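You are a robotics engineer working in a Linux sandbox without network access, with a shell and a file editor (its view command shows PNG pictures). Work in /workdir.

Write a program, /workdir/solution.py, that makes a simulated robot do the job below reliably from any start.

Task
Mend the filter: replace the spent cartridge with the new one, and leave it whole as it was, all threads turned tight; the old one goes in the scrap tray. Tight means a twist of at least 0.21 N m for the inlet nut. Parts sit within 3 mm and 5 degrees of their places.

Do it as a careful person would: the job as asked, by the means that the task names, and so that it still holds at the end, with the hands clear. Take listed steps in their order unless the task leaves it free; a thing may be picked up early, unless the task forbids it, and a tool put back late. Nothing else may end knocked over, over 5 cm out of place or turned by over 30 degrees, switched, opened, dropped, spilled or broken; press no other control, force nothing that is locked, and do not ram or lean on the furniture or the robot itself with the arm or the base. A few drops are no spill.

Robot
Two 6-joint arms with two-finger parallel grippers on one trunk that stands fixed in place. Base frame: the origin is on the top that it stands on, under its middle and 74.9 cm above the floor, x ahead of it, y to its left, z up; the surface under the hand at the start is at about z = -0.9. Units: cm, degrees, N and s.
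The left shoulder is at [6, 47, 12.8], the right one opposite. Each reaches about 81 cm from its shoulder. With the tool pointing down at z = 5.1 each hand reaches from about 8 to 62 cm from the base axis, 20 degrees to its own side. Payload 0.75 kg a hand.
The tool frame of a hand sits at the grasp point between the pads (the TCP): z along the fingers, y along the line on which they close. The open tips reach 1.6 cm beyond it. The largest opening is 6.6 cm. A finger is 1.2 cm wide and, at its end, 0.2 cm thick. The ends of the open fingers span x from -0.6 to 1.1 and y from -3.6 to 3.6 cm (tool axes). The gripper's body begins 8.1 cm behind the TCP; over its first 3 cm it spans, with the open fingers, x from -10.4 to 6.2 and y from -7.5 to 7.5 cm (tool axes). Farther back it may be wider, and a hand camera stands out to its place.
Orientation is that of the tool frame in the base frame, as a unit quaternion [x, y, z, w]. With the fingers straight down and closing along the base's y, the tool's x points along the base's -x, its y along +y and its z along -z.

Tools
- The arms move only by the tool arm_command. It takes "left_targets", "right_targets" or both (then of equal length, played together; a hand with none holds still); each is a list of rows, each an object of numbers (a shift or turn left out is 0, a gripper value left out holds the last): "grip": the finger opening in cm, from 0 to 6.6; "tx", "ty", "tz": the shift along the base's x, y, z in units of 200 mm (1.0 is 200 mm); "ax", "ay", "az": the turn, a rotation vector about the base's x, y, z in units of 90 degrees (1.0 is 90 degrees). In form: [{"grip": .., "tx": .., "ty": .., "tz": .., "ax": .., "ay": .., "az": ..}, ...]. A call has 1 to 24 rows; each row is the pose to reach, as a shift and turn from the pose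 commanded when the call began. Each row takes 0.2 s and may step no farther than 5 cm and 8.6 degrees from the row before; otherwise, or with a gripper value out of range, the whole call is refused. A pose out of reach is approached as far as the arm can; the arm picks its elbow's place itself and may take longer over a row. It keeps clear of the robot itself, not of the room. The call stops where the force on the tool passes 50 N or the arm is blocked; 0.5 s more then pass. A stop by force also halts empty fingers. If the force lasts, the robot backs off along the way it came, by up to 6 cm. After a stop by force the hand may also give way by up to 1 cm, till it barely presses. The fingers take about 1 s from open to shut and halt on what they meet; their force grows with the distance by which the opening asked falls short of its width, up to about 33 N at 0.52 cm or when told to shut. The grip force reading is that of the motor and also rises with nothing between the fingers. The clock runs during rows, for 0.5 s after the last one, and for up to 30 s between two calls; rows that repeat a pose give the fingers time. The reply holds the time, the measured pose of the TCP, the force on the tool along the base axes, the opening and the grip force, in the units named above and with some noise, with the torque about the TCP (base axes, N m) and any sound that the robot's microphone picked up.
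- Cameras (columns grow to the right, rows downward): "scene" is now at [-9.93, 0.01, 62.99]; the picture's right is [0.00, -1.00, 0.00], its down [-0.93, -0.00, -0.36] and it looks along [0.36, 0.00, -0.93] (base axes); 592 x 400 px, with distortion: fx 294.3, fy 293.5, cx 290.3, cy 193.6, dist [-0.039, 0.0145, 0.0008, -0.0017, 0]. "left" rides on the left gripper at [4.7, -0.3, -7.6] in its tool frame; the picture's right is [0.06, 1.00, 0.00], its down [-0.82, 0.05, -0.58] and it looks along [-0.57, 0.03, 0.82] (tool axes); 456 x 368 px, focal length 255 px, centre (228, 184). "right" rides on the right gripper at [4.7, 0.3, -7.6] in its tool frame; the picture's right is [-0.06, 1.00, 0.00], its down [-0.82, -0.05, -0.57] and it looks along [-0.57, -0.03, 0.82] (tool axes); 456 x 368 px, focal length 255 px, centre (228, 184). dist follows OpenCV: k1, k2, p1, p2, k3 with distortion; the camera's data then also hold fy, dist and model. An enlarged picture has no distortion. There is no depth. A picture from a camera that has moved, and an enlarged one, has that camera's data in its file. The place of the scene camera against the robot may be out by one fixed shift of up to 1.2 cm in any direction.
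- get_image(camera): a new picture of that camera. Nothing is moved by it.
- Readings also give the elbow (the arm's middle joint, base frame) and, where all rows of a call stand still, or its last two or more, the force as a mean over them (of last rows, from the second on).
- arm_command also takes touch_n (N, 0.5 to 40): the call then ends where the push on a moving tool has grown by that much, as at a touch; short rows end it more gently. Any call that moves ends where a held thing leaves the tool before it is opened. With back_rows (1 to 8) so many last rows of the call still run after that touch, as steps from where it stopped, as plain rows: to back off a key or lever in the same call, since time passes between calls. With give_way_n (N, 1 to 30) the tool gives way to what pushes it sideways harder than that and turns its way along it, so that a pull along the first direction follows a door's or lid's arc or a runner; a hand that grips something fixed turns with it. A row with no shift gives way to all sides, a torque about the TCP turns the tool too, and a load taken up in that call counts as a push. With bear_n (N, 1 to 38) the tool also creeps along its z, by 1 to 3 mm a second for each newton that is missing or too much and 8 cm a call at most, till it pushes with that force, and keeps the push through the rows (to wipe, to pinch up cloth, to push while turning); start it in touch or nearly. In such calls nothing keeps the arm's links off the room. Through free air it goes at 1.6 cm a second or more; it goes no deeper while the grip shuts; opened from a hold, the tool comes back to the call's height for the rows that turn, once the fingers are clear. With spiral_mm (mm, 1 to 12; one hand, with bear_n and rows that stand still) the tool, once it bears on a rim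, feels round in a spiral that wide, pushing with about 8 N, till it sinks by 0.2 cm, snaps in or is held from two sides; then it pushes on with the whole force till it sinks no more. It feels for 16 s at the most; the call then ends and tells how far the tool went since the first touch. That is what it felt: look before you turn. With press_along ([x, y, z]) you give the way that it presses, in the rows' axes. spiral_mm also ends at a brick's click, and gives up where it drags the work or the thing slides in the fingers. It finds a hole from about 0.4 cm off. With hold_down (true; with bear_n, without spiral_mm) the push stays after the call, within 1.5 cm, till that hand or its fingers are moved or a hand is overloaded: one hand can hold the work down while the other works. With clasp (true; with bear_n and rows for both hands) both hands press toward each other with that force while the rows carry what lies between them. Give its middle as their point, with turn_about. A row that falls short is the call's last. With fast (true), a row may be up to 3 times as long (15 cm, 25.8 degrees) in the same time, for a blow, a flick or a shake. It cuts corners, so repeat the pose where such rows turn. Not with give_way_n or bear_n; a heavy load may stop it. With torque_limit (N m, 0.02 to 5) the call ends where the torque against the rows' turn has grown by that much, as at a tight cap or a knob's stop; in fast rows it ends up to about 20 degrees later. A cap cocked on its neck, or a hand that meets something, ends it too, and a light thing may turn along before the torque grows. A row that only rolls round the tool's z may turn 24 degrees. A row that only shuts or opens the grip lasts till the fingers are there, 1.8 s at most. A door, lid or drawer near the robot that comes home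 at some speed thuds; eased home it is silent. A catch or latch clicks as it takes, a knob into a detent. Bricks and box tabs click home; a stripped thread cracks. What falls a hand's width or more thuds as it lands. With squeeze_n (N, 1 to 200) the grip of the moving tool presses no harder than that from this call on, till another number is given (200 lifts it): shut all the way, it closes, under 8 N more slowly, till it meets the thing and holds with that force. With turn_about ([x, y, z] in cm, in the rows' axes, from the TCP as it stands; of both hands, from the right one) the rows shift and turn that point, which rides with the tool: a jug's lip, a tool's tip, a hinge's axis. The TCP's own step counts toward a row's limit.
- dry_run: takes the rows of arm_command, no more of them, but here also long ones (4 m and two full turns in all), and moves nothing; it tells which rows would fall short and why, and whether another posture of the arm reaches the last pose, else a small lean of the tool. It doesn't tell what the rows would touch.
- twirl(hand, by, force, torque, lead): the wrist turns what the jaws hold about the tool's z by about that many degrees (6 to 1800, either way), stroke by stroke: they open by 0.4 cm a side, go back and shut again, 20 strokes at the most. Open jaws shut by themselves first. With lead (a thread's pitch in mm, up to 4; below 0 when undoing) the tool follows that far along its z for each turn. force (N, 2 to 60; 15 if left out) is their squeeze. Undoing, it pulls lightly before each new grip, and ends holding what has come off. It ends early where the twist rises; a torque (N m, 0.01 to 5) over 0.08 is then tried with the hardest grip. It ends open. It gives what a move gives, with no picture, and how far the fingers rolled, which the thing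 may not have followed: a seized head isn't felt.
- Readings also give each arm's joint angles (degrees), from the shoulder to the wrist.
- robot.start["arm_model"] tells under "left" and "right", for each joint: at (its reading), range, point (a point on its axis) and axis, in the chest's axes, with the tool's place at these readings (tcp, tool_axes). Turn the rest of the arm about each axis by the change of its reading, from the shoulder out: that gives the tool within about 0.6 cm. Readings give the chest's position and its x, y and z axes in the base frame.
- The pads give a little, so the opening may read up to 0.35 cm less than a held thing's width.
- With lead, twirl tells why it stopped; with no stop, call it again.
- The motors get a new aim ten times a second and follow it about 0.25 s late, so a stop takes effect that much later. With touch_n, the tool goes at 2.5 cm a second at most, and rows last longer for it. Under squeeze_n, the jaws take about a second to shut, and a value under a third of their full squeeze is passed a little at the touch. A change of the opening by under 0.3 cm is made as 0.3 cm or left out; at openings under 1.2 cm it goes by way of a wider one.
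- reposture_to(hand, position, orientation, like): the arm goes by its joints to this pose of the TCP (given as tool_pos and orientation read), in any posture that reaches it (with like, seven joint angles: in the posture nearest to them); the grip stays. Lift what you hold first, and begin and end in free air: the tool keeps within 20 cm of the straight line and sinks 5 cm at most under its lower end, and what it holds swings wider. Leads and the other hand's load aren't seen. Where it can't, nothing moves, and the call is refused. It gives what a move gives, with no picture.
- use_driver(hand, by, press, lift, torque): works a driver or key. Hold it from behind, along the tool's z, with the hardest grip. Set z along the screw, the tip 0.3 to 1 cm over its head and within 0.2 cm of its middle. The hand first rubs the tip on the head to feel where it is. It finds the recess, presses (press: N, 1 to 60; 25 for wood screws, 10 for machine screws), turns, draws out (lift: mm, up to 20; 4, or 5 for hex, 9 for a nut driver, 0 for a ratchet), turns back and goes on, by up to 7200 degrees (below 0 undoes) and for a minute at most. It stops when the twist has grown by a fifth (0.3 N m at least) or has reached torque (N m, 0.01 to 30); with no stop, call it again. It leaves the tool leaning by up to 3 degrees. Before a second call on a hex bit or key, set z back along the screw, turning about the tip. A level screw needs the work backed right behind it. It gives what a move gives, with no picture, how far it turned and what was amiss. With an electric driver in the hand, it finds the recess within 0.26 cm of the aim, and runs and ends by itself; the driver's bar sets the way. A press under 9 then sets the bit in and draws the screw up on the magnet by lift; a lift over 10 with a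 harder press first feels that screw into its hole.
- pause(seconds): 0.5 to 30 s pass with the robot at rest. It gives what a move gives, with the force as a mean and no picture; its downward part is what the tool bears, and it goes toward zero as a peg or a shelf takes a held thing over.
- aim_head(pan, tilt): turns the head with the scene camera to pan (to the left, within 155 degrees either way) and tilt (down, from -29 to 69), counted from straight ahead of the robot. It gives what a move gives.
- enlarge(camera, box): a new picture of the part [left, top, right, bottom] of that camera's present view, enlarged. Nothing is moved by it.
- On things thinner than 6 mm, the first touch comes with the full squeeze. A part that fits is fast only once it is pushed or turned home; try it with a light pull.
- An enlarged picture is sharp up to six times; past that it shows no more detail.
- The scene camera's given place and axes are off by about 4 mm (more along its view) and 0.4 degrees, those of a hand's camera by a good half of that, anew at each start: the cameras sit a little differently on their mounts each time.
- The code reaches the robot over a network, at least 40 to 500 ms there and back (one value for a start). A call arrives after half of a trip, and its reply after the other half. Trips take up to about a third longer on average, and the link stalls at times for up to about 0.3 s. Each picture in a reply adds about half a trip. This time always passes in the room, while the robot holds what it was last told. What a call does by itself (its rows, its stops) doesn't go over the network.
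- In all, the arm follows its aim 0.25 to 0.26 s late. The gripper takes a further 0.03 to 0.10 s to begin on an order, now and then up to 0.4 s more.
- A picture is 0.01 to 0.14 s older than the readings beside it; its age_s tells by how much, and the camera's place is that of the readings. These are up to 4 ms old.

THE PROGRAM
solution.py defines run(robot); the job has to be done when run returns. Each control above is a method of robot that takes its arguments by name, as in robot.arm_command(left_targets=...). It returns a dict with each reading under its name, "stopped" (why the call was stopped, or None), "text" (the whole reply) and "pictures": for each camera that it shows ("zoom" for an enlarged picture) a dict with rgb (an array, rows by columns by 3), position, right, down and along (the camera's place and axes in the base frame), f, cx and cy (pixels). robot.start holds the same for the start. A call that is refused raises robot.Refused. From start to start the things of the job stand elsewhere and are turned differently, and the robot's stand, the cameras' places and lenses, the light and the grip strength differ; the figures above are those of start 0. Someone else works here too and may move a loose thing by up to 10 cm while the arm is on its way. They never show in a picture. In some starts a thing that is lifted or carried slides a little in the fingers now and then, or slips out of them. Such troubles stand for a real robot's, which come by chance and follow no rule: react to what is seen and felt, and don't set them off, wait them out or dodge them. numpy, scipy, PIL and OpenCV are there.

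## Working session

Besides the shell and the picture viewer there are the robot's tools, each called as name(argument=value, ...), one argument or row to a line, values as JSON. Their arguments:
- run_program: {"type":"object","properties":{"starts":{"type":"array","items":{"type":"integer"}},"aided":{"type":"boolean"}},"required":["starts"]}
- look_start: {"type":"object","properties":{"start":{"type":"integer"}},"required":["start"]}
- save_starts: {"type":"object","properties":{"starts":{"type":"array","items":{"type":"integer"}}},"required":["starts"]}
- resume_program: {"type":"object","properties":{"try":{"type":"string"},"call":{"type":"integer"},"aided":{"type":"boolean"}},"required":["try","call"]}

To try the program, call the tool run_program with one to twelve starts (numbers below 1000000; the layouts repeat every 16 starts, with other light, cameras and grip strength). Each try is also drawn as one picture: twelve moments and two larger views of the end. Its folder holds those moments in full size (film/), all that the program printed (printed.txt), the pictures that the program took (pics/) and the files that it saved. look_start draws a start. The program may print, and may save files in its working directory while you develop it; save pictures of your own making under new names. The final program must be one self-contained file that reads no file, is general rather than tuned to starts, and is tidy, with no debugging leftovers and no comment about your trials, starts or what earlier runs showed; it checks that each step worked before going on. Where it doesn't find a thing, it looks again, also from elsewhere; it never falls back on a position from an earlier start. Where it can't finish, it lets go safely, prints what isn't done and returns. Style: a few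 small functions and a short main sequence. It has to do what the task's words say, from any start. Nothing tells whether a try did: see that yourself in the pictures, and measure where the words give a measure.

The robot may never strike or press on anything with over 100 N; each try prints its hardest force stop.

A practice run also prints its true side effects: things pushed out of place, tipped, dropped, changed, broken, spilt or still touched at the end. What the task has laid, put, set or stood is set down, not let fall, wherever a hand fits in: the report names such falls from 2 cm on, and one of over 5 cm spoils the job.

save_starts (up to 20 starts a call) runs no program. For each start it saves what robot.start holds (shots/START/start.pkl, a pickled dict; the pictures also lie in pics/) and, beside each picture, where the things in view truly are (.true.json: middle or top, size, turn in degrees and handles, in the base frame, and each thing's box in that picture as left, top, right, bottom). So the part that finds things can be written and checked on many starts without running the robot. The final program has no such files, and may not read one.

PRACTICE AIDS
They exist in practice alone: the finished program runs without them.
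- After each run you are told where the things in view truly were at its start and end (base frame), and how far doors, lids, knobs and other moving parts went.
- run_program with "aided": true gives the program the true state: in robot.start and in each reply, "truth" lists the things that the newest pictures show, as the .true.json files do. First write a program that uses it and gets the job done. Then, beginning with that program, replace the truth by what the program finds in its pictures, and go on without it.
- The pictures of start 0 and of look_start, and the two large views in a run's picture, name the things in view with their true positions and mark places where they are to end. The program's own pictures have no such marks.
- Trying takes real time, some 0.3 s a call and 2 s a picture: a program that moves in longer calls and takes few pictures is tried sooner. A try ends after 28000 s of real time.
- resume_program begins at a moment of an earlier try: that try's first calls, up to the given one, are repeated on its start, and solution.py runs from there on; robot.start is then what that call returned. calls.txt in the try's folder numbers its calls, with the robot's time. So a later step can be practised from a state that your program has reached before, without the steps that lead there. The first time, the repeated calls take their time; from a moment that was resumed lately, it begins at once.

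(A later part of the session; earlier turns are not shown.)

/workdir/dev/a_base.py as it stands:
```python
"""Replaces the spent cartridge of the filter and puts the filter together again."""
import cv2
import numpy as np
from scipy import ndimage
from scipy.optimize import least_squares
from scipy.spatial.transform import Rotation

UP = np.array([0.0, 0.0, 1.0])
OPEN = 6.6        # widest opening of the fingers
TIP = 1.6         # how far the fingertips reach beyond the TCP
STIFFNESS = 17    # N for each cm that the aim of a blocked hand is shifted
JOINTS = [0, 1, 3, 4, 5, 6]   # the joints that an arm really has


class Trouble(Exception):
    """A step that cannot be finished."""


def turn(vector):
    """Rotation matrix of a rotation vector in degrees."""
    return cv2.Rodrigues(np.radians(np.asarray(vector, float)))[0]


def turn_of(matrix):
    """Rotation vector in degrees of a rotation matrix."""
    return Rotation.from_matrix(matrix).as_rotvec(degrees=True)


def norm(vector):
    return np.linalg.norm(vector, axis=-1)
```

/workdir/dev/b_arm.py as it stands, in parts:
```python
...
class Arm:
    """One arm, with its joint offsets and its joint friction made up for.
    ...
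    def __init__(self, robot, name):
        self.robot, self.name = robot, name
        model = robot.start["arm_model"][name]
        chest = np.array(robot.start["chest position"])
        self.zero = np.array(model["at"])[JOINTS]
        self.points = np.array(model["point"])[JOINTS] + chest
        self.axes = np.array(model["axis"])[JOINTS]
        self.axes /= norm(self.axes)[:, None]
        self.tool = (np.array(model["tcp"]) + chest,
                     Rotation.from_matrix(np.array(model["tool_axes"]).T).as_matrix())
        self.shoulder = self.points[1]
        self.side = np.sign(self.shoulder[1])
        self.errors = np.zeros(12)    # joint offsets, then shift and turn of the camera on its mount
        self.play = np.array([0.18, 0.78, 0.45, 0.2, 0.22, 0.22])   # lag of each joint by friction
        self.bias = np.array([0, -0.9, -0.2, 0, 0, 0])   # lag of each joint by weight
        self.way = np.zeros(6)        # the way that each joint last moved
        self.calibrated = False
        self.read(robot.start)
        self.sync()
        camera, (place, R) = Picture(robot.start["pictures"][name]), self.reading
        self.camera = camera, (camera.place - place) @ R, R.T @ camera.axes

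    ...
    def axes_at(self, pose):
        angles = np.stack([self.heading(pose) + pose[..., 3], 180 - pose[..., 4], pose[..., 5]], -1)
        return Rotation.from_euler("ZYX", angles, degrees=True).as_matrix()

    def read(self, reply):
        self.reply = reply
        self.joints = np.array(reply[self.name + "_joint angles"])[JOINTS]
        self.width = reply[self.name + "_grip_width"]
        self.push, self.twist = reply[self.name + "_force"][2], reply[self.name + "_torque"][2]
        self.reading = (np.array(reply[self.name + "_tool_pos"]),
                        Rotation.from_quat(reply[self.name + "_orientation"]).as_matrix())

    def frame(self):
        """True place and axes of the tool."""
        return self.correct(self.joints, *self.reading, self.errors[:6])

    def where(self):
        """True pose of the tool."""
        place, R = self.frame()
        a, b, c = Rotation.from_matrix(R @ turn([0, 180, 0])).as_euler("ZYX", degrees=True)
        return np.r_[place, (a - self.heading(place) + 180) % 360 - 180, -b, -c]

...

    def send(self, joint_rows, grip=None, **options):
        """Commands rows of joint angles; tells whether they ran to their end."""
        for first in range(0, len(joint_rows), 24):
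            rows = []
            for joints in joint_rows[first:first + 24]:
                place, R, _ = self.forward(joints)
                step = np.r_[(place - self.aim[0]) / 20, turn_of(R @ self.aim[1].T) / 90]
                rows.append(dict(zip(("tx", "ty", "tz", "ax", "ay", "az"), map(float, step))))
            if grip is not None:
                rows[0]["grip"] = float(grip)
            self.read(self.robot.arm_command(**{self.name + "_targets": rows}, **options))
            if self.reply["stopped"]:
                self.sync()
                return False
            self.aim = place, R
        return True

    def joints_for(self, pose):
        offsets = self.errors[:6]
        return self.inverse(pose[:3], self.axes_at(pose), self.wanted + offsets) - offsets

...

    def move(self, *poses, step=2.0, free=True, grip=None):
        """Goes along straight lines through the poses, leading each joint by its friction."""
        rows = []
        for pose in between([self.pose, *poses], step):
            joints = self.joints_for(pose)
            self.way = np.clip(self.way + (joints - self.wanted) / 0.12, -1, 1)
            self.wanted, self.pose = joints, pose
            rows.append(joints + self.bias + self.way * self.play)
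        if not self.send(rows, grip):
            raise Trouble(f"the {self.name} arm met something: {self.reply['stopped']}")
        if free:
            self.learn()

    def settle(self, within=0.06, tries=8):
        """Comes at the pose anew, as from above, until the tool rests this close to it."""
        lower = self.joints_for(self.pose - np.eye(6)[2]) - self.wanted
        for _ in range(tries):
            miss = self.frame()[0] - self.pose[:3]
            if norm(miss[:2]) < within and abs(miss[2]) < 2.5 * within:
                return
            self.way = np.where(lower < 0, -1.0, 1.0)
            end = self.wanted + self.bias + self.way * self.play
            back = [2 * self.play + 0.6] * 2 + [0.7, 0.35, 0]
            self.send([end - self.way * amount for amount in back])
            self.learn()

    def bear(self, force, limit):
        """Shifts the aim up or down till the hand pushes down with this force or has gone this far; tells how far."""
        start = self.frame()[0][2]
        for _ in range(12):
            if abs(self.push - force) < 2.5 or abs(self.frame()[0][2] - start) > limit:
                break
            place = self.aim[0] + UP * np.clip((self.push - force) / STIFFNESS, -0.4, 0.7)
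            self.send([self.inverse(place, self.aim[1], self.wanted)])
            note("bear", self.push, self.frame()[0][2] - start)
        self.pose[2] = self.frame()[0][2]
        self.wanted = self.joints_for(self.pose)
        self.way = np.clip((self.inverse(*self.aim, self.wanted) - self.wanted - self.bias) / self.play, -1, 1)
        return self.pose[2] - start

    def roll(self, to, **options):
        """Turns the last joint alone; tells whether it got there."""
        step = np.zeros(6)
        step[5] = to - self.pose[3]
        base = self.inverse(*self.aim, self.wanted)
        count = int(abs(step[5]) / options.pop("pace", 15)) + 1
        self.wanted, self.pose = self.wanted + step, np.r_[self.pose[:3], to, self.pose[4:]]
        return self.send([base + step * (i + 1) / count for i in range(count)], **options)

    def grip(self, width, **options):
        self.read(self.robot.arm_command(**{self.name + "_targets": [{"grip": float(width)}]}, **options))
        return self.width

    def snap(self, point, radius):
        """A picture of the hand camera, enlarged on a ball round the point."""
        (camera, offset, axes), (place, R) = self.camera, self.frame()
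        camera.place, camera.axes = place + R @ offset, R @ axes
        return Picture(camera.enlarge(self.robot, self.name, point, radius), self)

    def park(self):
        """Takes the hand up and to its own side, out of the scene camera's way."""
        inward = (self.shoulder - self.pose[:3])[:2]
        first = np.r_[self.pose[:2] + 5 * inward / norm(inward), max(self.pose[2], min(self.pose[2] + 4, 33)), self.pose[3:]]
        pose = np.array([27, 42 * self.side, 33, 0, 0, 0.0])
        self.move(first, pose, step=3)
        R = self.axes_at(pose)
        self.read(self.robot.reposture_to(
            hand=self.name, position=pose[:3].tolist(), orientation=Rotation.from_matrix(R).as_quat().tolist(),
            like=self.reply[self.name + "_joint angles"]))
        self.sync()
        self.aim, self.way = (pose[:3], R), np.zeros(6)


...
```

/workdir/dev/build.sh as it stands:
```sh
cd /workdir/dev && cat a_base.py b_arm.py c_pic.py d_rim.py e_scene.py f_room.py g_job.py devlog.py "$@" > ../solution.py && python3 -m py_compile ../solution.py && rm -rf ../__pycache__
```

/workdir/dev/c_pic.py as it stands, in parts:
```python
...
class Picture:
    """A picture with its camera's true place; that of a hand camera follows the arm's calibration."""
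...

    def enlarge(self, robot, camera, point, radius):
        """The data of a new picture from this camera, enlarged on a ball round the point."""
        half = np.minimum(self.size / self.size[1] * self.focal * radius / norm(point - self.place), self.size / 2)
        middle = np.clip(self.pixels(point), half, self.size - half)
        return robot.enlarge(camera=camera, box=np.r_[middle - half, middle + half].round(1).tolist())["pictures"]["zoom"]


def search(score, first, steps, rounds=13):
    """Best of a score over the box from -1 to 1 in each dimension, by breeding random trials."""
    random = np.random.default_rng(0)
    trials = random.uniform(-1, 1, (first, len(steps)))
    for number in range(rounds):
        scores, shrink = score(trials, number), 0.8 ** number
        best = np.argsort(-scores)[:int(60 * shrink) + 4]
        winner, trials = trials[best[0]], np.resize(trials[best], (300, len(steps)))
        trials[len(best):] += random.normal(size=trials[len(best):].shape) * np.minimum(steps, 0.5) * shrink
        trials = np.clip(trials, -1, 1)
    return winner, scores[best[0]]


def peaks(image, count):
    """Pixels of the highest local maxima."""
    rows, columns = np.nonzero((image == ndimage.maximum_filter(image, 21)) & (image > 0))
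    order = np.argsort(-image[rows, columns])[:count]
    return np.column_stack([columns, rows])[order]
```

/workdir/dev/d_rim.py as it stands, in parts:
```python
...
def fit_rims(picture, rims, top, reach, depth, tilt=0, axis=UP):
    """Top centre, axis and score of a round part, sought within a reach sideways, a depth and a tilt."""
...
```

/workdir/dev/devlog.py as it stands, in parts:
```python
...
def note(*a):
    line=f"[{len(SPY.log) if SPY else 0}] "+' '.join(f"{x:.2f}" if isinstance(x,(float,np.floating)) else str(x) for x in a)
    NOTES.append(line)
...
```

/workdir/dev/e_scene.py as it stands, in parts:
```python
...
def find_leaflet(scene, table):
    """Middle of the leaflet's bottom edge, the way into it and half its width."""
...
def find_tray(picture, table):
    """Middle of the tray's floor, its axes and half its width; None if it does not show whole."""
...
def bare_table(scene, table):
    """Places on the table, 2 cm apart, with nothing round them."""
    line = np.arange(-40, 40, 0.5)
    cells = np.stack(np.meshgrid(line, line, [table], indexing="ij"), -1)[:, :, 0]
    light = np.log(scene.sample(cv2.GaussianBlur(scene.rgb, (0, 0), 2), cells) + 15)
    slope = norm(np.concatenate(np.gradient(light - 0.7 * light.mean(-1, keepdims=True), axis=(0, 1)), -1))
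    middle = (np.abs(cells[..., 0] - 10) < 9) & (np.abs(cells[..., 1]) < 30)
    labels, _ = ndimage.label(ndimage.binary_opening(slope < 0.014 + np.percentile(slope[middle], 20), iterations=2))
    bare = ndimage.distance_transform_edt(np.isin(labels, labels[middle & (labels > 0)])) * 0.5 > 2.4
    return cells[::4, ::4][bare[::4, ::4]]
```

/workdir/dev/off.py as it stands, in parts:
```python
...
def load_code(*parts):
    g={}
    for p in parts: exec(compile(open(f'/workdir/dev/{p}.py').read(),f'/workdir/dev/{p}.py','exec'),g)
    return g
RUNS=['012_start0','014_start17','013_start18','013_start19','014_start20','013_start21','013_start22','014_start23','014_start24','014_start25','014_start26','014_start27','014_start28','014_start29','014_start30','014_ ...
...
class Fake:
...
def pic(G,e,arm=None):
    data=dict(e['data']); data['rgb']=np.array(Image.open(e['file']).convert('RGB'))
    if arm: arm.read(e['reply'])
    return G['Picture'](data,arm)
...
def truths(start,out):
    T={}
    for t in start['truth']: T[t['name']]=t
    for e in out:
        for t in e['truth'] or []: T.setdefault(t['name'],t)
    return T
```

```bash
cd /workdir/dev; cp g_job.py old_g_job.txt; cp b_arm.py old_b_arm.txt; python3 - <<'E'
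import re
s=open('a_base.py').read()
s=s.replace('''STIFFNESS = 17    # N for each cm that the aim of a blocked hand is shifted
''','''RISE = np.eye(6)[2]           # 1 cm up, as a change of a pose
''')
s=s.replace('''    """A step that cannot be finished."""
''','''    """A step that cannot be finished."""


class Missed(Trouble):
    """A step that went amiss and is worth another try."""
''')
open('a_base.py','w').write(s)

s=open('b_arm.py').read()
a=s.index('    def bear('); b=s.index('    def roll(')
s=s[:a]+'''    def ease(self):
        """Stops pushing or pulling on what holds the hand back."""
        self.pose = np.r_[self.pose[:2], self.height(), self.pose[3:]]
        self.wanted = self.joints_for(self.pose)
        self.send([self.wanted + self.bias + self.way * self.play])

    def lower(self, height):
        """Goes down toward this height in short steps; tells whether it came to rest on something."""
        lag = self.height() - self.pose[2]
        while self.pose[2] > height:
            self.move(self.pose - 0.4 * RISE, free=False)
            note("low", self.push, self.height() - self.pose[2] - lag)
            if self.height() - self.pose[2] - lag > 0.42:
                self.ease()
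                return True
        return False

'''+s[b:]
s=s.replace('''    def where(self):''','''    def height(self):
        return self.frame()[0][2]

    def where(self):''')
s=s.replace('''        self.calibrated = False
''','''        self.calibrated = False
        self.load, self.held = None, None     # the part in the fingers; its top and axis in the tool's frame
''')
s=s.replace('''    def move(self, *poses, step=2.0, free=True, grip=None):''','''    def move(self, *poses, step=2.0, free=True, **options):''')
s=s.replace('''        if not self.send(rows, grip):
            raise Trouble(f"the {self.name} arm met something: {self.reply['stopped']}")''','''        if not self.send(rows, **options):
            raise Missed(f"the {self.name} arm was stopped: {self.reply['stopped']}")''')
s=s.replace('''    def send(self, joint_rows, grip=None, **options):''','''    def send(self, joint_rows, **options):''')
s=s.replace('''            if grip is not None:
                rows[0]["grip"] = float(grip)
''','')
s=s.replace('self.pose - np.eye(6)[2]','self.pose - RISE')
s=s.replace('''    def roll(self, to, **options):''','''    def roll(self, to, pace=15, **options):''').replace('options.pop("pace", 15)','pace')
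s=s.replace('''    def grip(self, width, **options):
        self.read(self.robot.arm_command(**{self.name + "_targets": [{"grip": float(width)}]}, **options))
        return self.width

    def snap(self, point, radius):
        """A picture of the hand camera, enlarged on a ball round the point."""''','''    def grip(self, width):
        self.read(self.robot.arm_command(**{self.name + "_targets": [{"grip": float(min(width, OPEN))}]}))

    def pose_for(self, top, roll):
        """The pose in which the held part stands upright with its top here."""
        offset, axis = self.held
        pose = np.r_[top, roll, np.degrees(np.arctan2(-axis[0], -axis[2])), 0]
        return np.r_[top - self.axes_at(pose) @ offset, pose[3:]]

    def snap(self, points, radius):
        """A picture of the hand camera, enlarged on balls round the points."""''')
s=s.replace('camera.enlarge(self.robot, self.name, point, radius)','camera.enlarge(self.robot, self.name, points, radius)')
s=s.replace('''        pose = np.array([27, 42 * self.side, 33, 0, 0, 0.0])
        self.move(first, pose, step=3)
        R = self.axes_at(pose)
''','''        self.move(first, self.home, step=3)
        pose, R = self.home, self.axes_at(self.home)
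''')
s=s.replace('''        self.side = np.sign(self.shoulder[1])
''','''        self.home = np.array([27, 42 * np.sign(self.shoulder[1]), 33, 0, 0, 0])   # out of the scene camera's way
''')
s=s.replace('''    def park(self):
        """Takes the hand up and to its own side, out of the scene camera's way."""''','''    def start_out(self):
        """Takes the hand from wherever it is to its home, in the usual posture."""''')
open('b_arm.py','w').write(s)

s=open('c_pic.py').read()
a=s.index('    def enlarge('); b=s.index('def search(')
s=s[:a]+'''    def enlarge(self, robot, camera, points, radius):
        """The data of a new picture from this camera, enlarged on balls round the points."""
        pixels, radii = self.pixels(points), self.focal * radius / norm(points - self.place)[:, None]
        low, high = (pixels - radii).min(0), (pixels + radii).max(0)
        half = self.size / 2 * min(1, ((high - low) / self.size).max())
        middle = np.clip((low + high) / 2, half, self.size - half)
        box = np.r_[middle - half, middle + half].round(1).tolist()
        return robot.enlarge(camera=camera, box=box)["pictures"]["zoom"]


'''+s[b:]
open('c_pic.py','w').write(s)

s=open('e_scene.py').read()
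s=s.replace('''    """Places on the table, 2 cm apart, with nothing round them."""''','''    """Places on the table, 2 cm apart, and how far it is bare round each of them."""''')
s=s.replace('''    bare = ndimage.distance_transform_edt(np.isin(labels, labels[middle & (labels > 0)])) * 0.5 > 2.4
    return cells[::4, ::4][bare[::4, ::4]]''','''    space = ndimage.distance_transform_edt(np.isin(labels, labels[middle & (labels > 0)]))[::4, ::4] * 0.5
    return cells[::4, ::4][space > 2.4], space[space > 2.4]''')
open('e_scene.py','w').write(s)
E
cat > f_room.py <<'E'
# ---------------------------------------------------------------- the room

HAND = np.array([[0, 6.2, -9.2, 1.9], [0, -6.2, -9.2, 1.9], [0, 3.3, -9.2, 2.2], [0, -3.3, -9.2, 2.2],
                 [0, 0, -10.5, 2.6], [5.1, 0, -8.3, 1.4], [-8.6, 0, -11.8, 3], [-5, 0, -13, 2.2],
                 [0, 0, -13, 3.4], [0, 0, -17, 3.6], [0, 0, -20.5, 3.8]])     # balls: x, y, z, radius
FINGER = np.array([[0, 0.2, 1, 0.7], [0, 0.6, -1.5, 1.3], [1, 1, -5.3, 1.8], [-1, 1, -5.3, 1.8]])
WRIST, BONE = 20.0, 30.3      # lengths from the TCP to the wrist, and of the upper arm and forearm


class Part:
    """A round part: the circles [radius, height] that show on it, its size, and where its top is."""

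    def __init__(self, name, rims, radius, height, level, depth, tilts=(0,), colour=None):
        self.name, self.colour = name, colour
        self.model = np.array(rims, float), radius, height, level     # level: of its top in the filter
        self.depth, self.tilts = depth, tilts     # how far under its top the TCP goes, and at which tilts
        self.top = self.seat = None               # where its top is, and where it belongs
        self.resize(1.03)

    def resize(self, scale):
        self.scale = scale
        self.rims, self.radius, self.height, self.level = (value * scale for value in self.model)

    def ends(self, top, axis=UP):
        """The middles of its highest and its lowest circle."""
        return np.array([top, top + self.rims[:, 1].min() * axis])


class Room:
    """What stands on the table, and how well a hand keeps clear of it."""

    def __init__(self, parts):
        self.parts = parts
        self.table, self.rod, self.leaflet, self.tray, self.bare = -0.5, None, None, None, None

    def on_rod(self, top):
        return top is not None and norm(top[:2] - self.rod[:2]) < 1.5 and top[2] > self.table + 6

    def in_tray(self, top):
        middle, axes, half = self.tray
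        return np.abs((top - middle) @ axes[:, :2]).max() < half - 1.5

    def around(self, top):
        """The things that a hand has to come close to in order to hold a part here."""
        if self.on_rod(top):
            return ["filter"] + [part for part in self.parts if self.on_rod(part.top)]
        return ["tray"] if self.in_tray(top) else []

    def rise(self, part, top):
        """How far a part has to be lifted from here to be free."""
        return self.rod[2] - top[2] + part.height + 2 if self.on_rod(top) else 5

    def distance(self, points, skip=()):
        """How far the points are from everything but the table and the things to skip."""
        posts = [(0, 0, 5.4, 5.5), (0, 0, 4.0, 8.6), (6, 47, 9, 15), (6, -47, 9, 15)]
        posts += [(*part.top[:2], part.radius, part.top[2]) for part in self.parts
                  if part.top is not None and part not in skip]
        if "filter" not in skip:
            posts += [(*self.rod[:2], radius, top) for radius, top in
                      ((6.7, self.table + 2.4), (2.7, self.table + 5), (0.6, self.rod[2]))]
        x, y, z = np.moveaxis(points, -1, 0)
        gaps = [np.hypot((x - 0.5) * 0.949 + (z - 9) * 0.315, y) - 1.8]      # the mast
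        for px, py, radius, top in posts:
            out, over = np.hypot(x - px, y - py) - radius, z - top
            gaps.append(np.where((out > 0) & (over > 0), np.hypot(out, over), np.maximum(out, over)))
        foot, into, half = self.leaflet
        deep, high = (points - foot) @ into, z - self.table
        gaps.append(np.max([0.32 * high - 0.947 * deep, deep - 21, high - 28.5,
                            np.abs((points - foot) @ np.cross(UP, into)) - half], 0) - 0.5)
        if "tray" not in skip:
            middle, axes, half = self.tray
            gaps.append(np.maximum(np.abs((points - middle) @ axes[:, :2]).max(-1) - half, high - 3.8))
        return np.min(gaps, 0)

    def clearance(self, arm, poses, skip=(), width=OPEN):
        """How far the arm keeps from the things and from the ends of its reach, at each pose."""
        finger = FINGER + [0, width / 2, 0, 0]
        balls = np.vstack([HAND, finger, finger * [1, -1, 1, 1]])
        R = arm.axes_at(poses)
        points = poses[:, None, :3] + balls[:, :3] @ R.transpose(0, 2, 1)
        wrist = poses[:, :3] - WRIST * R[:, :, 2]
        span = wrist - arm.shoulder
        length = norm(span)[:, None]
        lift = UP - span * span[:, 2:] / length ** 2
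        elbow = span / 2 + lift / norm(lift)[:, None] * np.sqrt(np.maximum(BONE ** 2 - length ** 2 / 4, 0))
        bend = np.degrees(np.arccos(np.clip(((span - elbow) * R[:, :, 2]).sum(-1) / BONE, -1, 1)))
        forearm = np.stack([wrist + (elbow - span) * share for share in (0.2, 0.4, 0.6)], 1)
        gaps = self.distance(np.hstack([points, forearm]), skip) - np.r_[balls[:, 3], [3.3] * 3]
        outward = (elbow * span / norm(span[:, :2])[:, None])[:, :2].sum(-1)
        return np.min([gaps.min(-1), (points[..., 2] - balls[:, 3]).min(-1) - self.table + 3,
                       2 * (59.5 - length[:, 0]), outward + 15, (bend - 12) / 4, (122 - bend) / 2], 0)

    def route(self, arm, goal):
        """Poses that lead the hand, with the part that it holds, clear of everything to the goal."""
        start, load = arm.pose, arm.load
        hang = load.height + arm.held[0][2] if load else TIP

        def corners(trials):
            poses = np.tile([start, start, goal, goal], (len(trials), 1, 1))
            poses[:, 1:3, :3] += trials.reshape(-1, 2, 3) * [14, 14, 12] + [0, 0, 8]
            return poses

        def gaps(paths):
            shares = np.linspace(0, 1, 8)[:, None]
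            poses = (paths[:, :-1, None] * (1 - shares) + paths[:, 1:, None] * shares).reshape(-1, 6)
            gap = np.minimum(self.clearance(arm, poses, (), arm.width), poses[:, 2] - hang - self.table)
            if load:
                body = poses[:, None, :3] + np.linspace(0.7 * load.radius - hang, 0, 3)[:, None] * UP
                gap = np.minimum(gap, self.distance(body).min(-1) - 1.1 * load.radius)
            return gap.reshape(len(paths), -1)

        def score(trials, _):
            paths = corners(trials)
            return -norm(np.diff(paths[..., :3], axis=1)).sum(-1) - 3 * (np.maximum(3 - gaps(paths), 0) ** 2).sum(-1)

        straight = gaps(np.linspace(start, goal, 4)[None])[0]
        ends = min(straight[0], straight[-1])
        if straight.min() > (2.5 if norm(goal[:3] - start[:3]) > 8 else min(2.5, ends - 0.3)):
            return [goal]
        path = corners(search(score, 400, [0.3] * 6, 7)[0][None])
        note("route", path[0, 1, :3] - start[:3], path[0, 2, :3] - goal[:3], ends, straight.min(), gaps(path).min())
        if gaps(path).min() < min(ends - 0.5, 0.2):
            raise Missed(f"the {arm.name} hand has no free way to {np.round(goal[:3], 1)}")
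        return list(path[0, 1:])

    def holds(self, arm, part, tops, spacing=15):
        """For each tilt and each place of the part's top, the best pose to hold and lift it there, and its cost."""
        rolls = np.arange(-150, 151, spacing)
        poses = np.zeros((len(part.tilts), len(tops), len(rolls), 6))
        poses[..., :3], poses[..., 3] = (np.array(tops) - part.depth * UP)[:, None], rolls
        poses[..., 4] = np.reshape(part.tilts, (-1, 1, 1))
        rise, skip = (self.rise(part, tops[0]), self.around(tops[0])) if len(tops) == 1 else (5, [])
        gap = np.min([self.clearance(arm, poses.reshape(-1, 6) + height * RISE, [part, *skip], 2 * part.radius + 1.5)
                      for height in np.linspace(0, rise, int(rise / 4) + 1)], 0).reshape(poses.shape[:3])
        cost = np.maximum(3.5 - gap, 0) ** 2 + 30 * np.maximum(0.8 - gap, 0) + (rolls / 70) ** 2 + (poses[..., 4] / 15) ** 2
        cost[gap < -0.3] = np.inf
        return np.take_along_axis(poses, cost.argmin(2)[..., None, None], 2)[:, :, 0], cost.min(2)

    def spots(self, part):
        """Where the part's top could be with the part set aside, and the cost of each of these places."""
        places, space = self.bare
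        gap, away = self.distance(places + UP, [part]) - part.radius, norm((places - self.rod)[:, :2])
        cost = np.maximum(7 - gap, 0) ** 2 / 4 + np.maximum(8 - space, 0) ** 2 / 6 + away / 10 + np.maximum(16 - away, 0) / 2
        good = (gap > 1.5) & (away < 36)
        return np.c_[places[good, :2], np.full(good.sum(), self.table + part.height)], cost[good]


E
cat > g_job.py <<'E'
# ---------------------------------------------------------------- the job

SPIGOT = [(0.99, -0.075), (0.913, 0), (0.67, 0), (0.595, -0.075)]
DISC = [(2.1, -0.05), (1.85, 0), (0.87, 0), (0.6, 0)]
DOME = [(0.62, 0), (2.5, -0.53), (2.53, -8.9)]
ROD = 13.9       # height of the filter's rod over the table
TIGHT = 0.45     # N m of twist, as read, for the nut
SPREAD = np.array([1.0, 0.4, 0.4, 2.5, 2.5, 2.5, 0.2, 0.2, 0.2, 0.2, 0.2, 0.2])   # of an arm's errors
ASIDE, TRAY, FILTER = "set aside", "put in the scrap tray", "fitted to the filter"


class Job:
    def __init__(self, robot):
        self.robot = robot
        self.arms = [Arm(robot, "left"), Arm(robot, "right")]
        self.nut = Part("inlet nut", SPIGOT, 1.5, 2.42, 15.35, 0.4, colour=yellowness)
        self.housing = Part("filter housing", DOME, 2.53, 8.9, 12.9, 1.7)
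        self.rings = Part("top rings", DISC + [(2.1, -3.9)], 2.1, 3.9, 12.2, 1.8)
        self.spent = Part("spent cartridge", DISC + [(2.1, -3.55)], 2.1, 3.55, 8.3, 0.8, (0, 12, 24, 36))
        self.new = Part("new cartridge", DISC + [(2.1, -3.55)], 2.1, 3.55, 8.3, 0.8, (0, 12, 24, 36), blueness)
        self.room = Room([self.nut, self.housing, self.rings, self.spent, self.new])
        self.shift = np.zeros(3)      # of the scene camera from its given place
        self.worker = None            # the arm that works on the filter

    # ---- seeing

    def scene(self):
        picture = Picture(self.robot.get_image(camera="scene")["pictures"]["scene"])
        picture.place = picture.place + self.shift
        return picture

    def spot_part(self, scene, part, height):
        """Where the scene camera shows the part's top."""
        best = None, 0.3
        for guess in scene.points(peaks(cv2.GaussianBlur(part.colour(scene.rgb), (0, 0), 4), 4), height - 1):
            zoom = Picture(scene.enlarge(self.robot, "scene", guess[None], 6))
            zoom.place = scene.place
            top, _, quality = fit_rims(zoom, part.rims, scene.points(scene.pixels(guess), height)[0], 2.5, 2.5)
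            note("spot", part.name, top, quality)
            if quality > best[1]:
                best = top, quality
            if quality > 0.7:
                break
        return best[0]

    def chart(self, scene):
        room = self.room
        room.leaflet = find_leaflet(scene, room.table)
        room.tray = find_tray(scene, room.table)
        room.bare = bare_table(scene, room.table)
        note("chart", self.nut.scale, self.shift, room.table, self.new.top, room.tray[0])

    def place_filter(self, nut_top, scale):
        room = self.room
        for part in room.parts:
            part.resize(scale)
        room.table = nut_top[2] - self.nut.level
        room.rod = np.r_[nut_top[:2], room.table + ROD * scale]
        for part in room.parts:
            part.seat = np.r_[nut_top[:2], room.table + part.level]
            if part is not self.new:
                part.top = part.seat

    def begin(self):
        """Finds the things, and calibrates the arm that is to work on the filter."""
        room, nut = self.room, self.nut
        for arm in self.arms:
            arm.start_out()
        self.robot.aim_head(pan=0, tilt=69)
        scene = self.scene()
        seen = self.spot_part(scene, nut, room.table + nut.level)
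        if seen is None:
            raise Trouble("the filter does not show")
        self.place_filter(scene.points(scene.pixels(seen), room.table + nut.level)[0], nut.scale)
        self.new.top = self.spot_part(scene, self.new, room.table + self.new.height)
        self.chart(scene)
        self.worker = min(self.arms, key=lambda arm: norm(arm.shoulder - seen))
        scale = self.calibrate(self.worker, nut, 0.8)
        self.shift = nut.top - scene.place - (seen - scene.place) * scale / nut.scale
        self.place_filter(nut.top, scale)
        scene.place = scene.place + self.shift
        if self.new.top is not None:
            self.new.top = scene.points(scene.pixels(self.new.top + self.shift), room.table + self.new.height)[0]
        self.chart(scene)

    def survey(self, part):
        """Takes the hands out of the way and finds the tray and the part anew."""
        for arm in self.arms:
            self.go(arm, arm.home)
        scene = self.scene()
        self.room.tray = find_tray(scene, self.room.table) or self.room.tray
        note("survey", self.room.tray[0])
        if part.top is None:
            if part.colour is None:
                raise Trouble(f"the {part.name} is lost")
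            top = self.spot_part(scene, part, self.room.table + part.height)
            if top is None:
                raise Trouble(f"the {part.name} is lost")
            part.top = scene.points(scene.pixels(top), self.room.table + part.height)[0]

    def views(self, arm, part, count):
        """Free poses, as unlike as can be, from which the hand camera sees the part's top."""
        views = np.random.default_rng(0).uniform([-3, -1.5, 4, -100, -18, -16], [0, 1.5, 11, 100, 40, 16], (1200, 6))
        views[0] = [0, 0, 10, 0, 0, 0]
        poses = np.column_stack([np.tile(part.top, (len(views), 1)), views[:, 3:]])
        poses[:, :3] -= (arm.axes_at(poses) @ views[:, :3, None])[..., 0]
        gap = self.room.clearance(arm, poses)
        free = gap > min(3, np.sort(gap)[-80])
        note("views", free.sum(), gap[free].min())
        marks, poses = views[free] * [3, 3, 4, 0.3, 1, 1], poses[free]
        chosen = [np.argmin(norm(marks - [0, 0, 40, 0, 0, 0]))]
        while len(chosen) < count:
            chosen.append(norm(marks[:, None] - marks[chosen]).min(1).argmax())
        return poses[chosen[:1] + sorted(chosen[1:], key=lambda index: poses[index, 3])]

    def calibrate(self, arm, part, doubt):
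        """Finds the arm's errors and the part's place from many views of its top; gives its scale."""
        guess = part.top
        self.go(arm, self.views(arm, part, 1)[0])
        self.look(arm, part, 3.0, 3.0)
        pictures = []
        for pose in self.views(arm, part, 11):
            self.go(arm, pose)
            pictures.append(arm.snap(part.ends(part.top), part.rims[:, 0].max() + 2))
        values = np.r_[arm.errors, part.top, part.scale]
        for reach in (1.8, 0.4):
            rims, scale = part.model[0] * values[15], values[15]
            fits = [fit_rims(picture, rims, values[12:15], reach, reach) for picture in pictures]
            seen = np.array([(top - picture.place) @ picture.axes for picture, (top, _, _) in zip(pictures, fits)])

            def misses(values):
                for picture in pictures:
                    picture.calibrate(values[:12])
                thought = np.array([(values[12:15] - picture.place) @ picture.axes for picture in pictures])
                ratio = norm(thought) / norm(seen)
                return np.r_[(thought / ratio[:, None] - seen).ravel() / 0.015, (ratio * scale / values[15] - 1) / 0.005,
                             values[:12] / SPREAD, (values[12:15] - guess) / doubt]

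            values = least_squares(misses, values, loss="cauchy", f_scale=3).x
            miss = norm(misses(values)[:3 * len(pictures)].reshape(-1, 3))
        note("calibrate", arm.name, values, "\n   ", miss, np.array([fit[2] for fit in fits]))
        if np.sort(miss)[-3] > 5:
            raise Missed(f"the views of the {part.name} do not agree")
        arm.errors, part.top, arm.calibrated = values[:12], values[12:15], True
        arm.pose = arm.where()
        return values[15]

    def look(self, arm, part, reach=1.2, depth=0.8):
        """Finds the part's top with the hand camera."""
        picture = arm.snap(part.ends(part.top), part.rims[:, 0].max() + reach + 0.3)
        top, _, quality = fit_rims(picture, part.rims, part.top, reach, depth)
        note("look", part.name, top, top - part.top, quality)
        part.top = top if quality > 0.5 else None
        if part.top is None:
            raise Missed(f"the {part.name} is not where it was")

    def look_in_hand(self, arm):
        """Finds how the held part sits in the fingers."""
        part, (place, R) = arm.load, arm.frame()
        top, axis = place + R @ arm.held[0], R @ arm.held[1]
        picture = arm.snap(part.ends(top, axis), part.rims[:, 0].max() + 1.2)
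        top, seen, quality = max((fit_rims(picture, part.rims, top, reach, reach, tilt, axis)
                                  for reach, tilt in ((0.4, 4), (1.5, 20))), key=lambda fit: fit[2])
        note("in hand", part.name, (top - place) @ R - arm.held[0], np.degrees(seen @ R - arm.held[1]), quality, arm.width)
        if quality < 0.5:
            raise Missed(f"the {part.name} does not sit right in the fingers")
        arm.held = (top - place) @ R, (seen if norm(seen - axis) > np.radians(3) else axis) @ R

    # ---- taking and putting

    def go(self, arm, pose):
        if norm(pose - arm.pose) > 0.1:
            arm.move(*self.room.route(arm, pose), step=2 if arm.load else 3)

    def close_on(self, arm, part):
        place, R = arm.frame()
        arm.grip(0)
        note("grasp", part.name, arm.where() - arm.pose, arm.width, 2 * part.radius)
        if abs(arm.width + 0.15 - 2 * part.radius) > 0.5:
            raise Missed(f"the fingers did not close on the {part.name}")
        arm.held = (part.top - place) @ R, UP @ R

    def take(self, arm, part, pose):
        """Comes down on the part, takes it and lifts it free."""
        room = self.room
        for other in self.arms:
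            if other is not arm:
                self.go(other, other.home)
        if not arm.calibrated:
            self.calibrate(arm, part, 0.4)
        on_rod = room.on_rod(part.top)
        above = max(part.depth + 2.5, room.rod[2] - pose[2] + 1 if on_rod else 0) + TIP
        undo = part is self.nut and on_rod
        if undo:
            pose[3], end = self.sweep(arm, pose)
        self.go(arm, pose + above * RISE)
        self.look(arm, part)
        if on_rod and norm(part.top - part.seat) < 0.5:
            part.seat = np.r_[room.rod[:2], part.top[2]]
        pose = np.r_[part.top - part.depth * UP, pose[3:]]
        arm.move(pose + (above - 1) * RISE, pose, step=1.5)
        arm.settle(0.06 if undo else 0.15)
        self.close_on(arm, part)
        if undo:
            self.unscrew(arm, pose[3], end)
        rise, arm.load, part.top = room.rise(part, part.top), part, None
        arm.move(arm.pose + rise * RISE, step=1)
        self.look_in_hand(arm)

    def release(self, arm):
        part, (place, R) = arm.load, arm.frame()
        arm.grip(2 * part.radius + 1.4)
        part.top, arm.load = place + R @ arm.held[0], None
        arm.move(arm.pose + (part.top[2] - place[2] + TIP + 2.5) * RISE, step=1.5)
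        if self.room.on_rod(part.top) and arm.pose[2] < self.room.rod[2] + TIP + 1:
            arm.move(np.r_[arm.pose[:2], self.room.rod[2] + TIP + 1, arm.pose[3:]])
        arm.grip(OPEN)
        self.look(arm, part)

    def set_down(self, arm, top, roll):
        """Stands the held part on the table or in the tray."""
        part = arm.load
        self.go(arm, arm.pose_for(top, roll) + 5 * RISE)
        self.look_in_hand(arm)
        pose = arm.pose_for(top, roll)
        if not self.room.in_tray(top):
            arm.move(pose + 1.0 * RISE, step=1.5)
        else:
            arm.move(pose + 4.5 * RISE)
        if not arm.lower(pose[2] - 2) or arm.height() > pose[2] + 1.2:
            raise Missed(f"the {part.name} did not come to stand where it should")
        note("down", part.name, arm.where() - pose)
        self.release(arm)

    def thread(self, arm, roll, sink):
        """Lowers the held part over the rod; tries beside the first aim till it sinks this far under the rod's tip."""
        part, rod = arm.load, self.room.rod
        self.go(arm, arm.pose_for(rod + (part.height + 2) * UP, roll))
        for attempt in range(9):
            self.look_in_hand(arm)
            aside = turn(137 * attempt * UP) @ [0.1 * attempt ** 0.5, 0, 0]
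            entry = arm.pose_for(rod + aside + part.height * UP, roll)
            arm.move(entry + 0.5 * RISE, step=1)
            arm.settle()
            touched = arm.lower(arm.pose_for(part.seat, roll)[2] - 1.2)
            note("thread", part.name, arm.where() - entry, sink, touched)
            if touched and entry[2] - arm.height() > sink:
                return
            arm.move(entry + 1.2 * RISE, step=1)
        raise Missed(f"the {part.name} does not go over the rod")

    def fit(self, arm, roll):
        """Puts the held part in its place in the filter."""
        part = arm.load
        if part is self.nut:
            end, roll = self.sweep(arm, arm.pose_for(part.seat, 0))
            self.thread(arm, roll, 0.15)
            self.screw(arm, roll, end)
        else:
            self.thread(arm, roll, self.room.rod[2] + part.height - part.seat[2] - 0.6)
        self.release(arm)
        note("seated", part.name, part.top - part.seat)
        if part.top[2] > part.seat[2] + 0.35:
            raise Missed(f"the {part.name} stands too high in the filter")

    # ---- the nut

    def sweep(self, arm, pose):
        """The widest range of rolls that is free at this pose."""
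        rolls = np.arange(-150, 151, 10.0)
        poses = np.tile(pose, (len(rolls), 1))
        poses[:, 3] = rolls
        gap = self.room.clearance(arm, poses, self.room.around(self.nut.seat), 4.6)
        labels, _ = ndimage.label(gap > min(2, np.sort(gap)[-10]))
        free = rolls[labels == 1 + np.bincount(labels)[1:].argmax()]
        note("sweep", free[0], free[-1], gap.min(), gap[labels == 1 + np.bincount(labels)[1:].argmax()].min())
        return free[0], free[-1]

    def regrip(self, arm, roll):
        """Lets go of the nut, rolls back and takes it anew at the height where it now is."""
        nut, (place, R) = self.nut, arm.frame()
        arm.ease()
        arm.grip(2 * nut.radius + 1.4)
        nut.top, arm.load = place + R @ arm.held[0], None
        arm.roll(roll, 22)
        self.look(arm, nut, 0.4, 0.5)
        arm.move(np.r_[self.room.rod[:2], nut.top[2] - nut.depth, roll, 0, 0])
        arm.settle()
        self.close_on(arm, nut)

    def unscrew(self, arm, start, end):
        """Undoes the nut stroke by stroke, till it follows a light pull."""
        for _ in range(int(4000 / (end - start))):
            arm.roll(end)
            height = arm.height()
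            arm.move(arm.pose + 0.8 * RISE, free=False)
            note("pull", arm.push, arm.height() - height)
            if arm.height() > height + 0.35:
                return
            self.regrip(arm, start)
        raise Missed("the nut does not come off")

    def screw(self, arm, start, end):
        """Turns the nut down stroke by stroke, and then tight in small steps."""
        for _ in range(int(4500 / (start - end))):
            arm.move(arm.pose - 0.4 * RISE, free=False)
            free = True
            while free and arm.pose[3] > end:
                free = arm.roll(max(end, arm.pose[3] - 115), 5, torque_limit=0.22) and arm.twist < 0.25
                note("wind", arm.pose[3], arm.push, arm.twist)
            self.regrip(arm, start)
            twists = []
            while not free and len(twists) < 14 and max(twists, default=0) < TIGHT:
                arm.roll(arm.pose[3] - 3)
                twists.append(arm.twist)
            if twists and twists[-1] > 0.75 * TIGHT:
                note("tight", np.array(twists))
                arm.load = self.nut
                return
        raise Missed("the nut does not get tight")

    # ---- planning

    def plan(self, part, goal):
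        """The arm and its poses to take and to put the part: at the goal, or at a stop on the way there."""
        room, options = self.room, []
        arms = self.arms if len(part.tilts) > 1 else [self.worker]
        spots, crowding = room.spots(part)
        stops = {arm: room.holds(arm, part, spots, 30) for arm in arms}
        ends, onward = {}, 0
        if goal != ASIDE:
            top = part.seat if goal == FILTER else room.tray[0] + part.height * UP
            ends = {arm: room.holds(arm, part, [top]) for arm in (arms if goal == TRAY else [self.worker])}
            onward = 5 + np.min([(stops[arm][1] + cost).min(0) for arm, (_, cost) in ends.items()], 0)
        for arm in arms:
            picks, first = room.holds(arm, part, [part.top])
            choices = [(stops[arm][0], stops[arm][1] + crowding + onward, goal == ASIDE)]
            for puts, cost, final in choices + ([(*ends[arm], True)] if arm in ends else []):
                tilt, index = np.unravel_index((first + cost).argmin(), cost.shape)
                options.append(((first + cost).min(), arm, picks[tilt, 0], puts[tilt, index], final))
        best = min(options, key=lambda option: option[0])
        note("plan", part.name, np.array([option[0] for option in options]), best[1].name, *best[2:])
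        if best[0] == np.inf:
            raise Trouble(f"no hand can get at the {part.name}")
        return best[1:]

    def bring(self, part, goal):
        """Carries the part to its goal, and begins anew where that goes amiss."""
        for _ in range(6):
            try:
                if part.top is None or goal == TRAY:
                    self.survey(part)
                arm, pick, put, final = self.plan(part, goal)
                self.take(arm, part, pick)
                if final and goal == FILTER:
                    self.fit(arm, put[3])
                else:
                    self.set_down(arm, put[:3] + part.depth * UP, put[3])
                if final:
                    return
            except Missed as miss:
                note("MISSED", miss)
                if part is not self.new or any(arm.load for arm in self.arms):
                    raise
        raise Trouble(f"the {part.name} could not be {goal}")


def run(robot):
    job = Job(robot)
    steps = [(job.nut, ASIDE), (job.housing, ASIDE), (job.rings, ASIDE), (job.spent, TRAY),
             (job.new, FILTER), (job.rings, FILTER), (job.housing, FILTER), (job.nut, FILTER)]
    job.begin()
    for part, goal in steps:
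        job.bring(part, goal)
    job.survey(job.spent)
    print("done")


E
sh build.sh; cat > t11.py <<'E'
"""offline plans for all layouts"""
from off import *
G=load_code('a_base','b_arm','c_pic','d_rim','e_scene','f_room','g_job'); 
G['note']=lambda *a: print('   ',*[f"{x:.2f}" if isinstance(x,(float,np.floating)) else x for x in a]) if a[0] in('plan','sweep','views') else None
globals().update(G)
for i in map(int,sys.argv[1:]):
    start,log,out=load(RUNS[i]); T=truths(start,out)
    st=pickle.load(open(f'/workdir/shots/{i}/start.pkl','rb'))
    job=Job(Fake(st)); room=job.room
    e=[e for e in out if e['kind']=='scene'][0]; scene=pic(G,e)
    nut=T['inlet nut']; s=T['filter housing']['size'][2]/8.9
    job.place_filter(np.r_[nut['centre'][:2],nut['foot_top_z'][1]],s)
    job.new.top=np.r_[T['new cartridge']['centre'][:2],room.table+job.new.height]
    job.chart(scene); job.worker=min(job.arms,key=lambda a:norm(a.shoulder-room.rod))
    print(i,room.rod,job.new.top,room.tray[0]); t=time.time()
    job.sweep(job.worker,np.r_[job.nut.top-.4*UP,0,0,0])
    for part,goal in [(job.nut, ASIDE), (job.housing, ASIDE), (job.rings, ASIDE), (job.spent, TRAY),(job.new, FILTER), (job.rings, FILTER), (job.housing, FILTER), (job.nut, FILTER)]:
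        for k in range(4):
            if goal==FILTER and part is not job.new: G['note'],keep=(lambda *a:None),G['note']
            arm,pick,put,final=job.plan(part,goal)
            if goal==FILTER and part is not job.new: G['note']=keep
            if arm is not job.worker and not arm.calibrated: job.views(arm,part,11); arm.calibrated=True
            part.top=put[:3]+part.depth*UP
            if final: break
            if goal==FILTER and part is not job.new: print('   RELAY',part.name)
    print('   time',round(time.time()-t,1))
E
python3 t11.py 0 5 9 12 14 | sed 's/  */ /g; s/\. / /g; s/\.\]/]/g' | cut -c1-200
```

```text
0 [ 9.9 11 13.05] [ 9.6 -3 2.7] [ 1.65 -22.21 -0.45]
 sweep -150.00 150.00 4.88 4.88
 plan inlet nut [1.65] left [ 9.9 11 14.1 0 0 0 ] [ 4 26 1.17 0 0 0 ] True
 plan filter housing [1.83] left [ 9.9 11 10.35 0 0 0 ] [-6 16 6.35 0 0 0 ] True
 plan top rings [2.24] left [ 9.9 11 9.55 0 0 0 ] [14 28 1.25 0 0 0 ] True
 plan spent cartridge [13.91 16.53 14.43 5.3 ] right [ 9.9 11 6.65 0 24 0 ] [ 1.65 -22.21 2.3 -30 24 0 ] True
 views 169 3.01
 plan new cartridge [13.42 5.43 17.28] left [ 9.6 -3 1.9 -75 12 0 ] [ 9.9 11 6.65 0 12 0 ] True
 time 0.8
5 [19.8 11.9 13.4] [27.8 7.3 2.7] [ 15.77 -23.31 -0.57]
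 sweep -150.00 150.00 11.02 11.02
 plan inlet nut [1.61] left [19.8 11.9 14.5 0 0 0 ] [ 6 20 1.13 0 0 0 ] True
 plan filter housing [1.68] left [19.8 11.9 10.67 0 0 0 ] [22 28 6.53 0 0 0 ] True
 plan top rings [1.77] left [19.8 11.9 9.84 0 0 0 ] [18 -4 1.26 0 0 0 ] True
 plan spent cartridge [ 9.49 inf 14.38 5.3 ] right [19.8 11.9 6.81 0 24 0 ] [ 15.77 -23.31 2.3 -30 24 0 ] True
 views 235 3.01
 plan new cartridge [10.98 2.8 18.02] left [27.8 7.3 1.9 30 0 0 ] [19.8 11.9 6.81 0 0 0 ] True
 time 0.9
9 [ 8.6 4.4 13.03] [ 5.6 -9 2.57] [ 2.15 -22.78 -0.62]
 sweep -50.00 150.00 0.81 2.45
 plan inlet nut [1.63] left [ 8.6 4.4 14.1 0 0 0 ] [ 0 18 1.02 0 0 0 ] True
 plan filter housing [1.98] left [ 8.6 4.4 10.32 -30 0 0 ] [10 22 6.28 0 0 0 ] True
 plan top rings [2.46] left [ 8.6 4.4 9.51 -30 0 0 ] [-8 12 1.12 0 0 0 ] True
 plan spent cartridge [14.12 20.2 10.62 0.87] right [ 8.6 4.4 6.57 -45 0 0 ] [ 2.15 -22.78 2.17 0 0 0 ] True
 views 110 3.00
 plan new cartridge [14.33 6.62 16.48] left [ 5.6 -9 1.77 0 0 0 ] [ 8.6 4.4 6.57 -30 0 0 ] True
 time 0.8
12 [ 5.1 9 13.3] [ -4.9 -14.2 2.6] [ 1.12 -24.58 -0.67]
 sweep -20.00 150.00 0.18 2.08
 plan inlet nut [1.65] left [ 5.1 9 14.4 0 0 0 ] [-8 18 1.03 0 0 0 ] True
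 plan filter housing [1.7] left [ 5.1 9 10.57 0 0 0 ] [ 6 26 6.43 0 0 0 ] True
 plan top rings [2.63] left [5.1 9 9.74 0 0 0 ] [-8 28 1.16 0 0 0 ] True
 plan spent cartridge [12.84 inf 11.28 2.32] right [ 5.1 9 6.71 0 12 0 ] [ 1.12 -24.58 2.2 0 12 0 ] True
 views 79 2.68
 plan new cartridge [32.26 19.42 14.74] right [ -4.9 -14.2 1.8 0 0 0 ] [-16 -8 1.8 0 0 0 ] False
 plan new cartridge [14.48 1.76 12.84] left [-16 -8 1.8 30 12 0 ] [ 5.1 9 6.71 0 12 0 ] True
 time 0.8
14 [12.1 -9.1 13.42] [18.6 11.9 2.83] [ 6.97 23.98 -0.39]
 sweep -150.00 150.00 5.74 5.74
 plan inlet nut [1.83] right [12.1 -9.1 14.5 0 0 0 ] [ 4 -24 1.28 0 0 0 ] True
 plan filter housing [2.15] right [12.1 -9.1 10.69 0 0 0 ] [24 2 6.61 0 0 0 ] True
 plan top rings [2.3] right [12.1 -9.1 9.88 0 0 0 ] [ 16 -28 1.39 0 0 0 ] True
 plan spent cartridge [ 9.66 1.47 10.46 inf] left [12.1 -9.1 6.89 0 12 0 ] [ 6.97 23.98 2.43 0 12 0 ] True
 views 242 3.00
 plan new cartridge [10.46 9.09 1.58] right [18.6 11.9 2.03 0 12 0 ] [12.1 -9.1 6.89 0 12 0 ] True
 time 1.3
```

```bash
cd /workdir/dev; python3 - <<'E'
s=open('g_job.py').read()
s=s.replace('''        ends, onward = {}, 0
''','''        ends, onward = {}, np.maximum(norm(spots - self.worker.shoulder) - norm(room.rod - self.worker.shoulder), 0) / 4
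''')
open('g_job.py','w').write(s)
E
sh build.sh
cat > nv.sh <<'E'
# compact view of a run's notes
cut -c1-${2:-190} /workdir/runs/$1/notes.txt | sed 's/  */ /g; s/\[ /[/g; s/ \]/]/g' | awk '/ low /{printf "%s/%s ",$3+0,$4+0; p=1; next} / wind /{printf "w%s/%s/%s ",$3+0,$4+0,$5+0; p=1; next}{if(p)print ""; p=0; print}'
E
```

```text
(no output)
```

run_program(
  starts=[0],
  aided=true,
)

```text
start 0: the program ran to its end; ended at 242 s after 146 calls; force stops 0; side effects: none; picture: runs/020_start0/film.png
truly, at the start (base frame, cm): new cartridge middle [9.6, -3.0, 0.9], turned 155.0 degrees; filter housing middle [9.9, 11.0, 7.5], turned -100.0 degrees; inlet nut middle [9.9, 11.0, 13.3], turned -94.0 degrees; scrap top [1.1, -23.0, -0.5], turned -100.0 degrees
truly, at the end (base frame, cm): outlet screen middle [10.0, 11.0, 3.5], turned -100.0 degrees; new cartridge middle [9.6, -3.0, 0.9], turned 155.0 degrees; mineral bead cup middle [-5.6, 14.2, 0.1], turned -126.0 degrees; sediment pad middle [-5.6, 14.2, 1.5], turned -126.0 degrees; inlet screen middle [-5.6, 14.2, 2.6], turned -128.0 degrees; filter housing middle [8.5, 25.8, 3.6], turned -101.0 degrees; inlet nut middle [-1.6, 22.3, 0.3], turned 86.0 degrees; spent cartridge middle [10.0, 11.0, 5.7], turned -100.0 degrees; scrap top [1.1, -23.0, -0.5], turned -100.0 degrees
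ile "solution.py", line 972, in g
    r=f(**kw)
           ~~~~~~~~~~~~^^
Refused: row 1 steps farther than a row can; nothing moved
```

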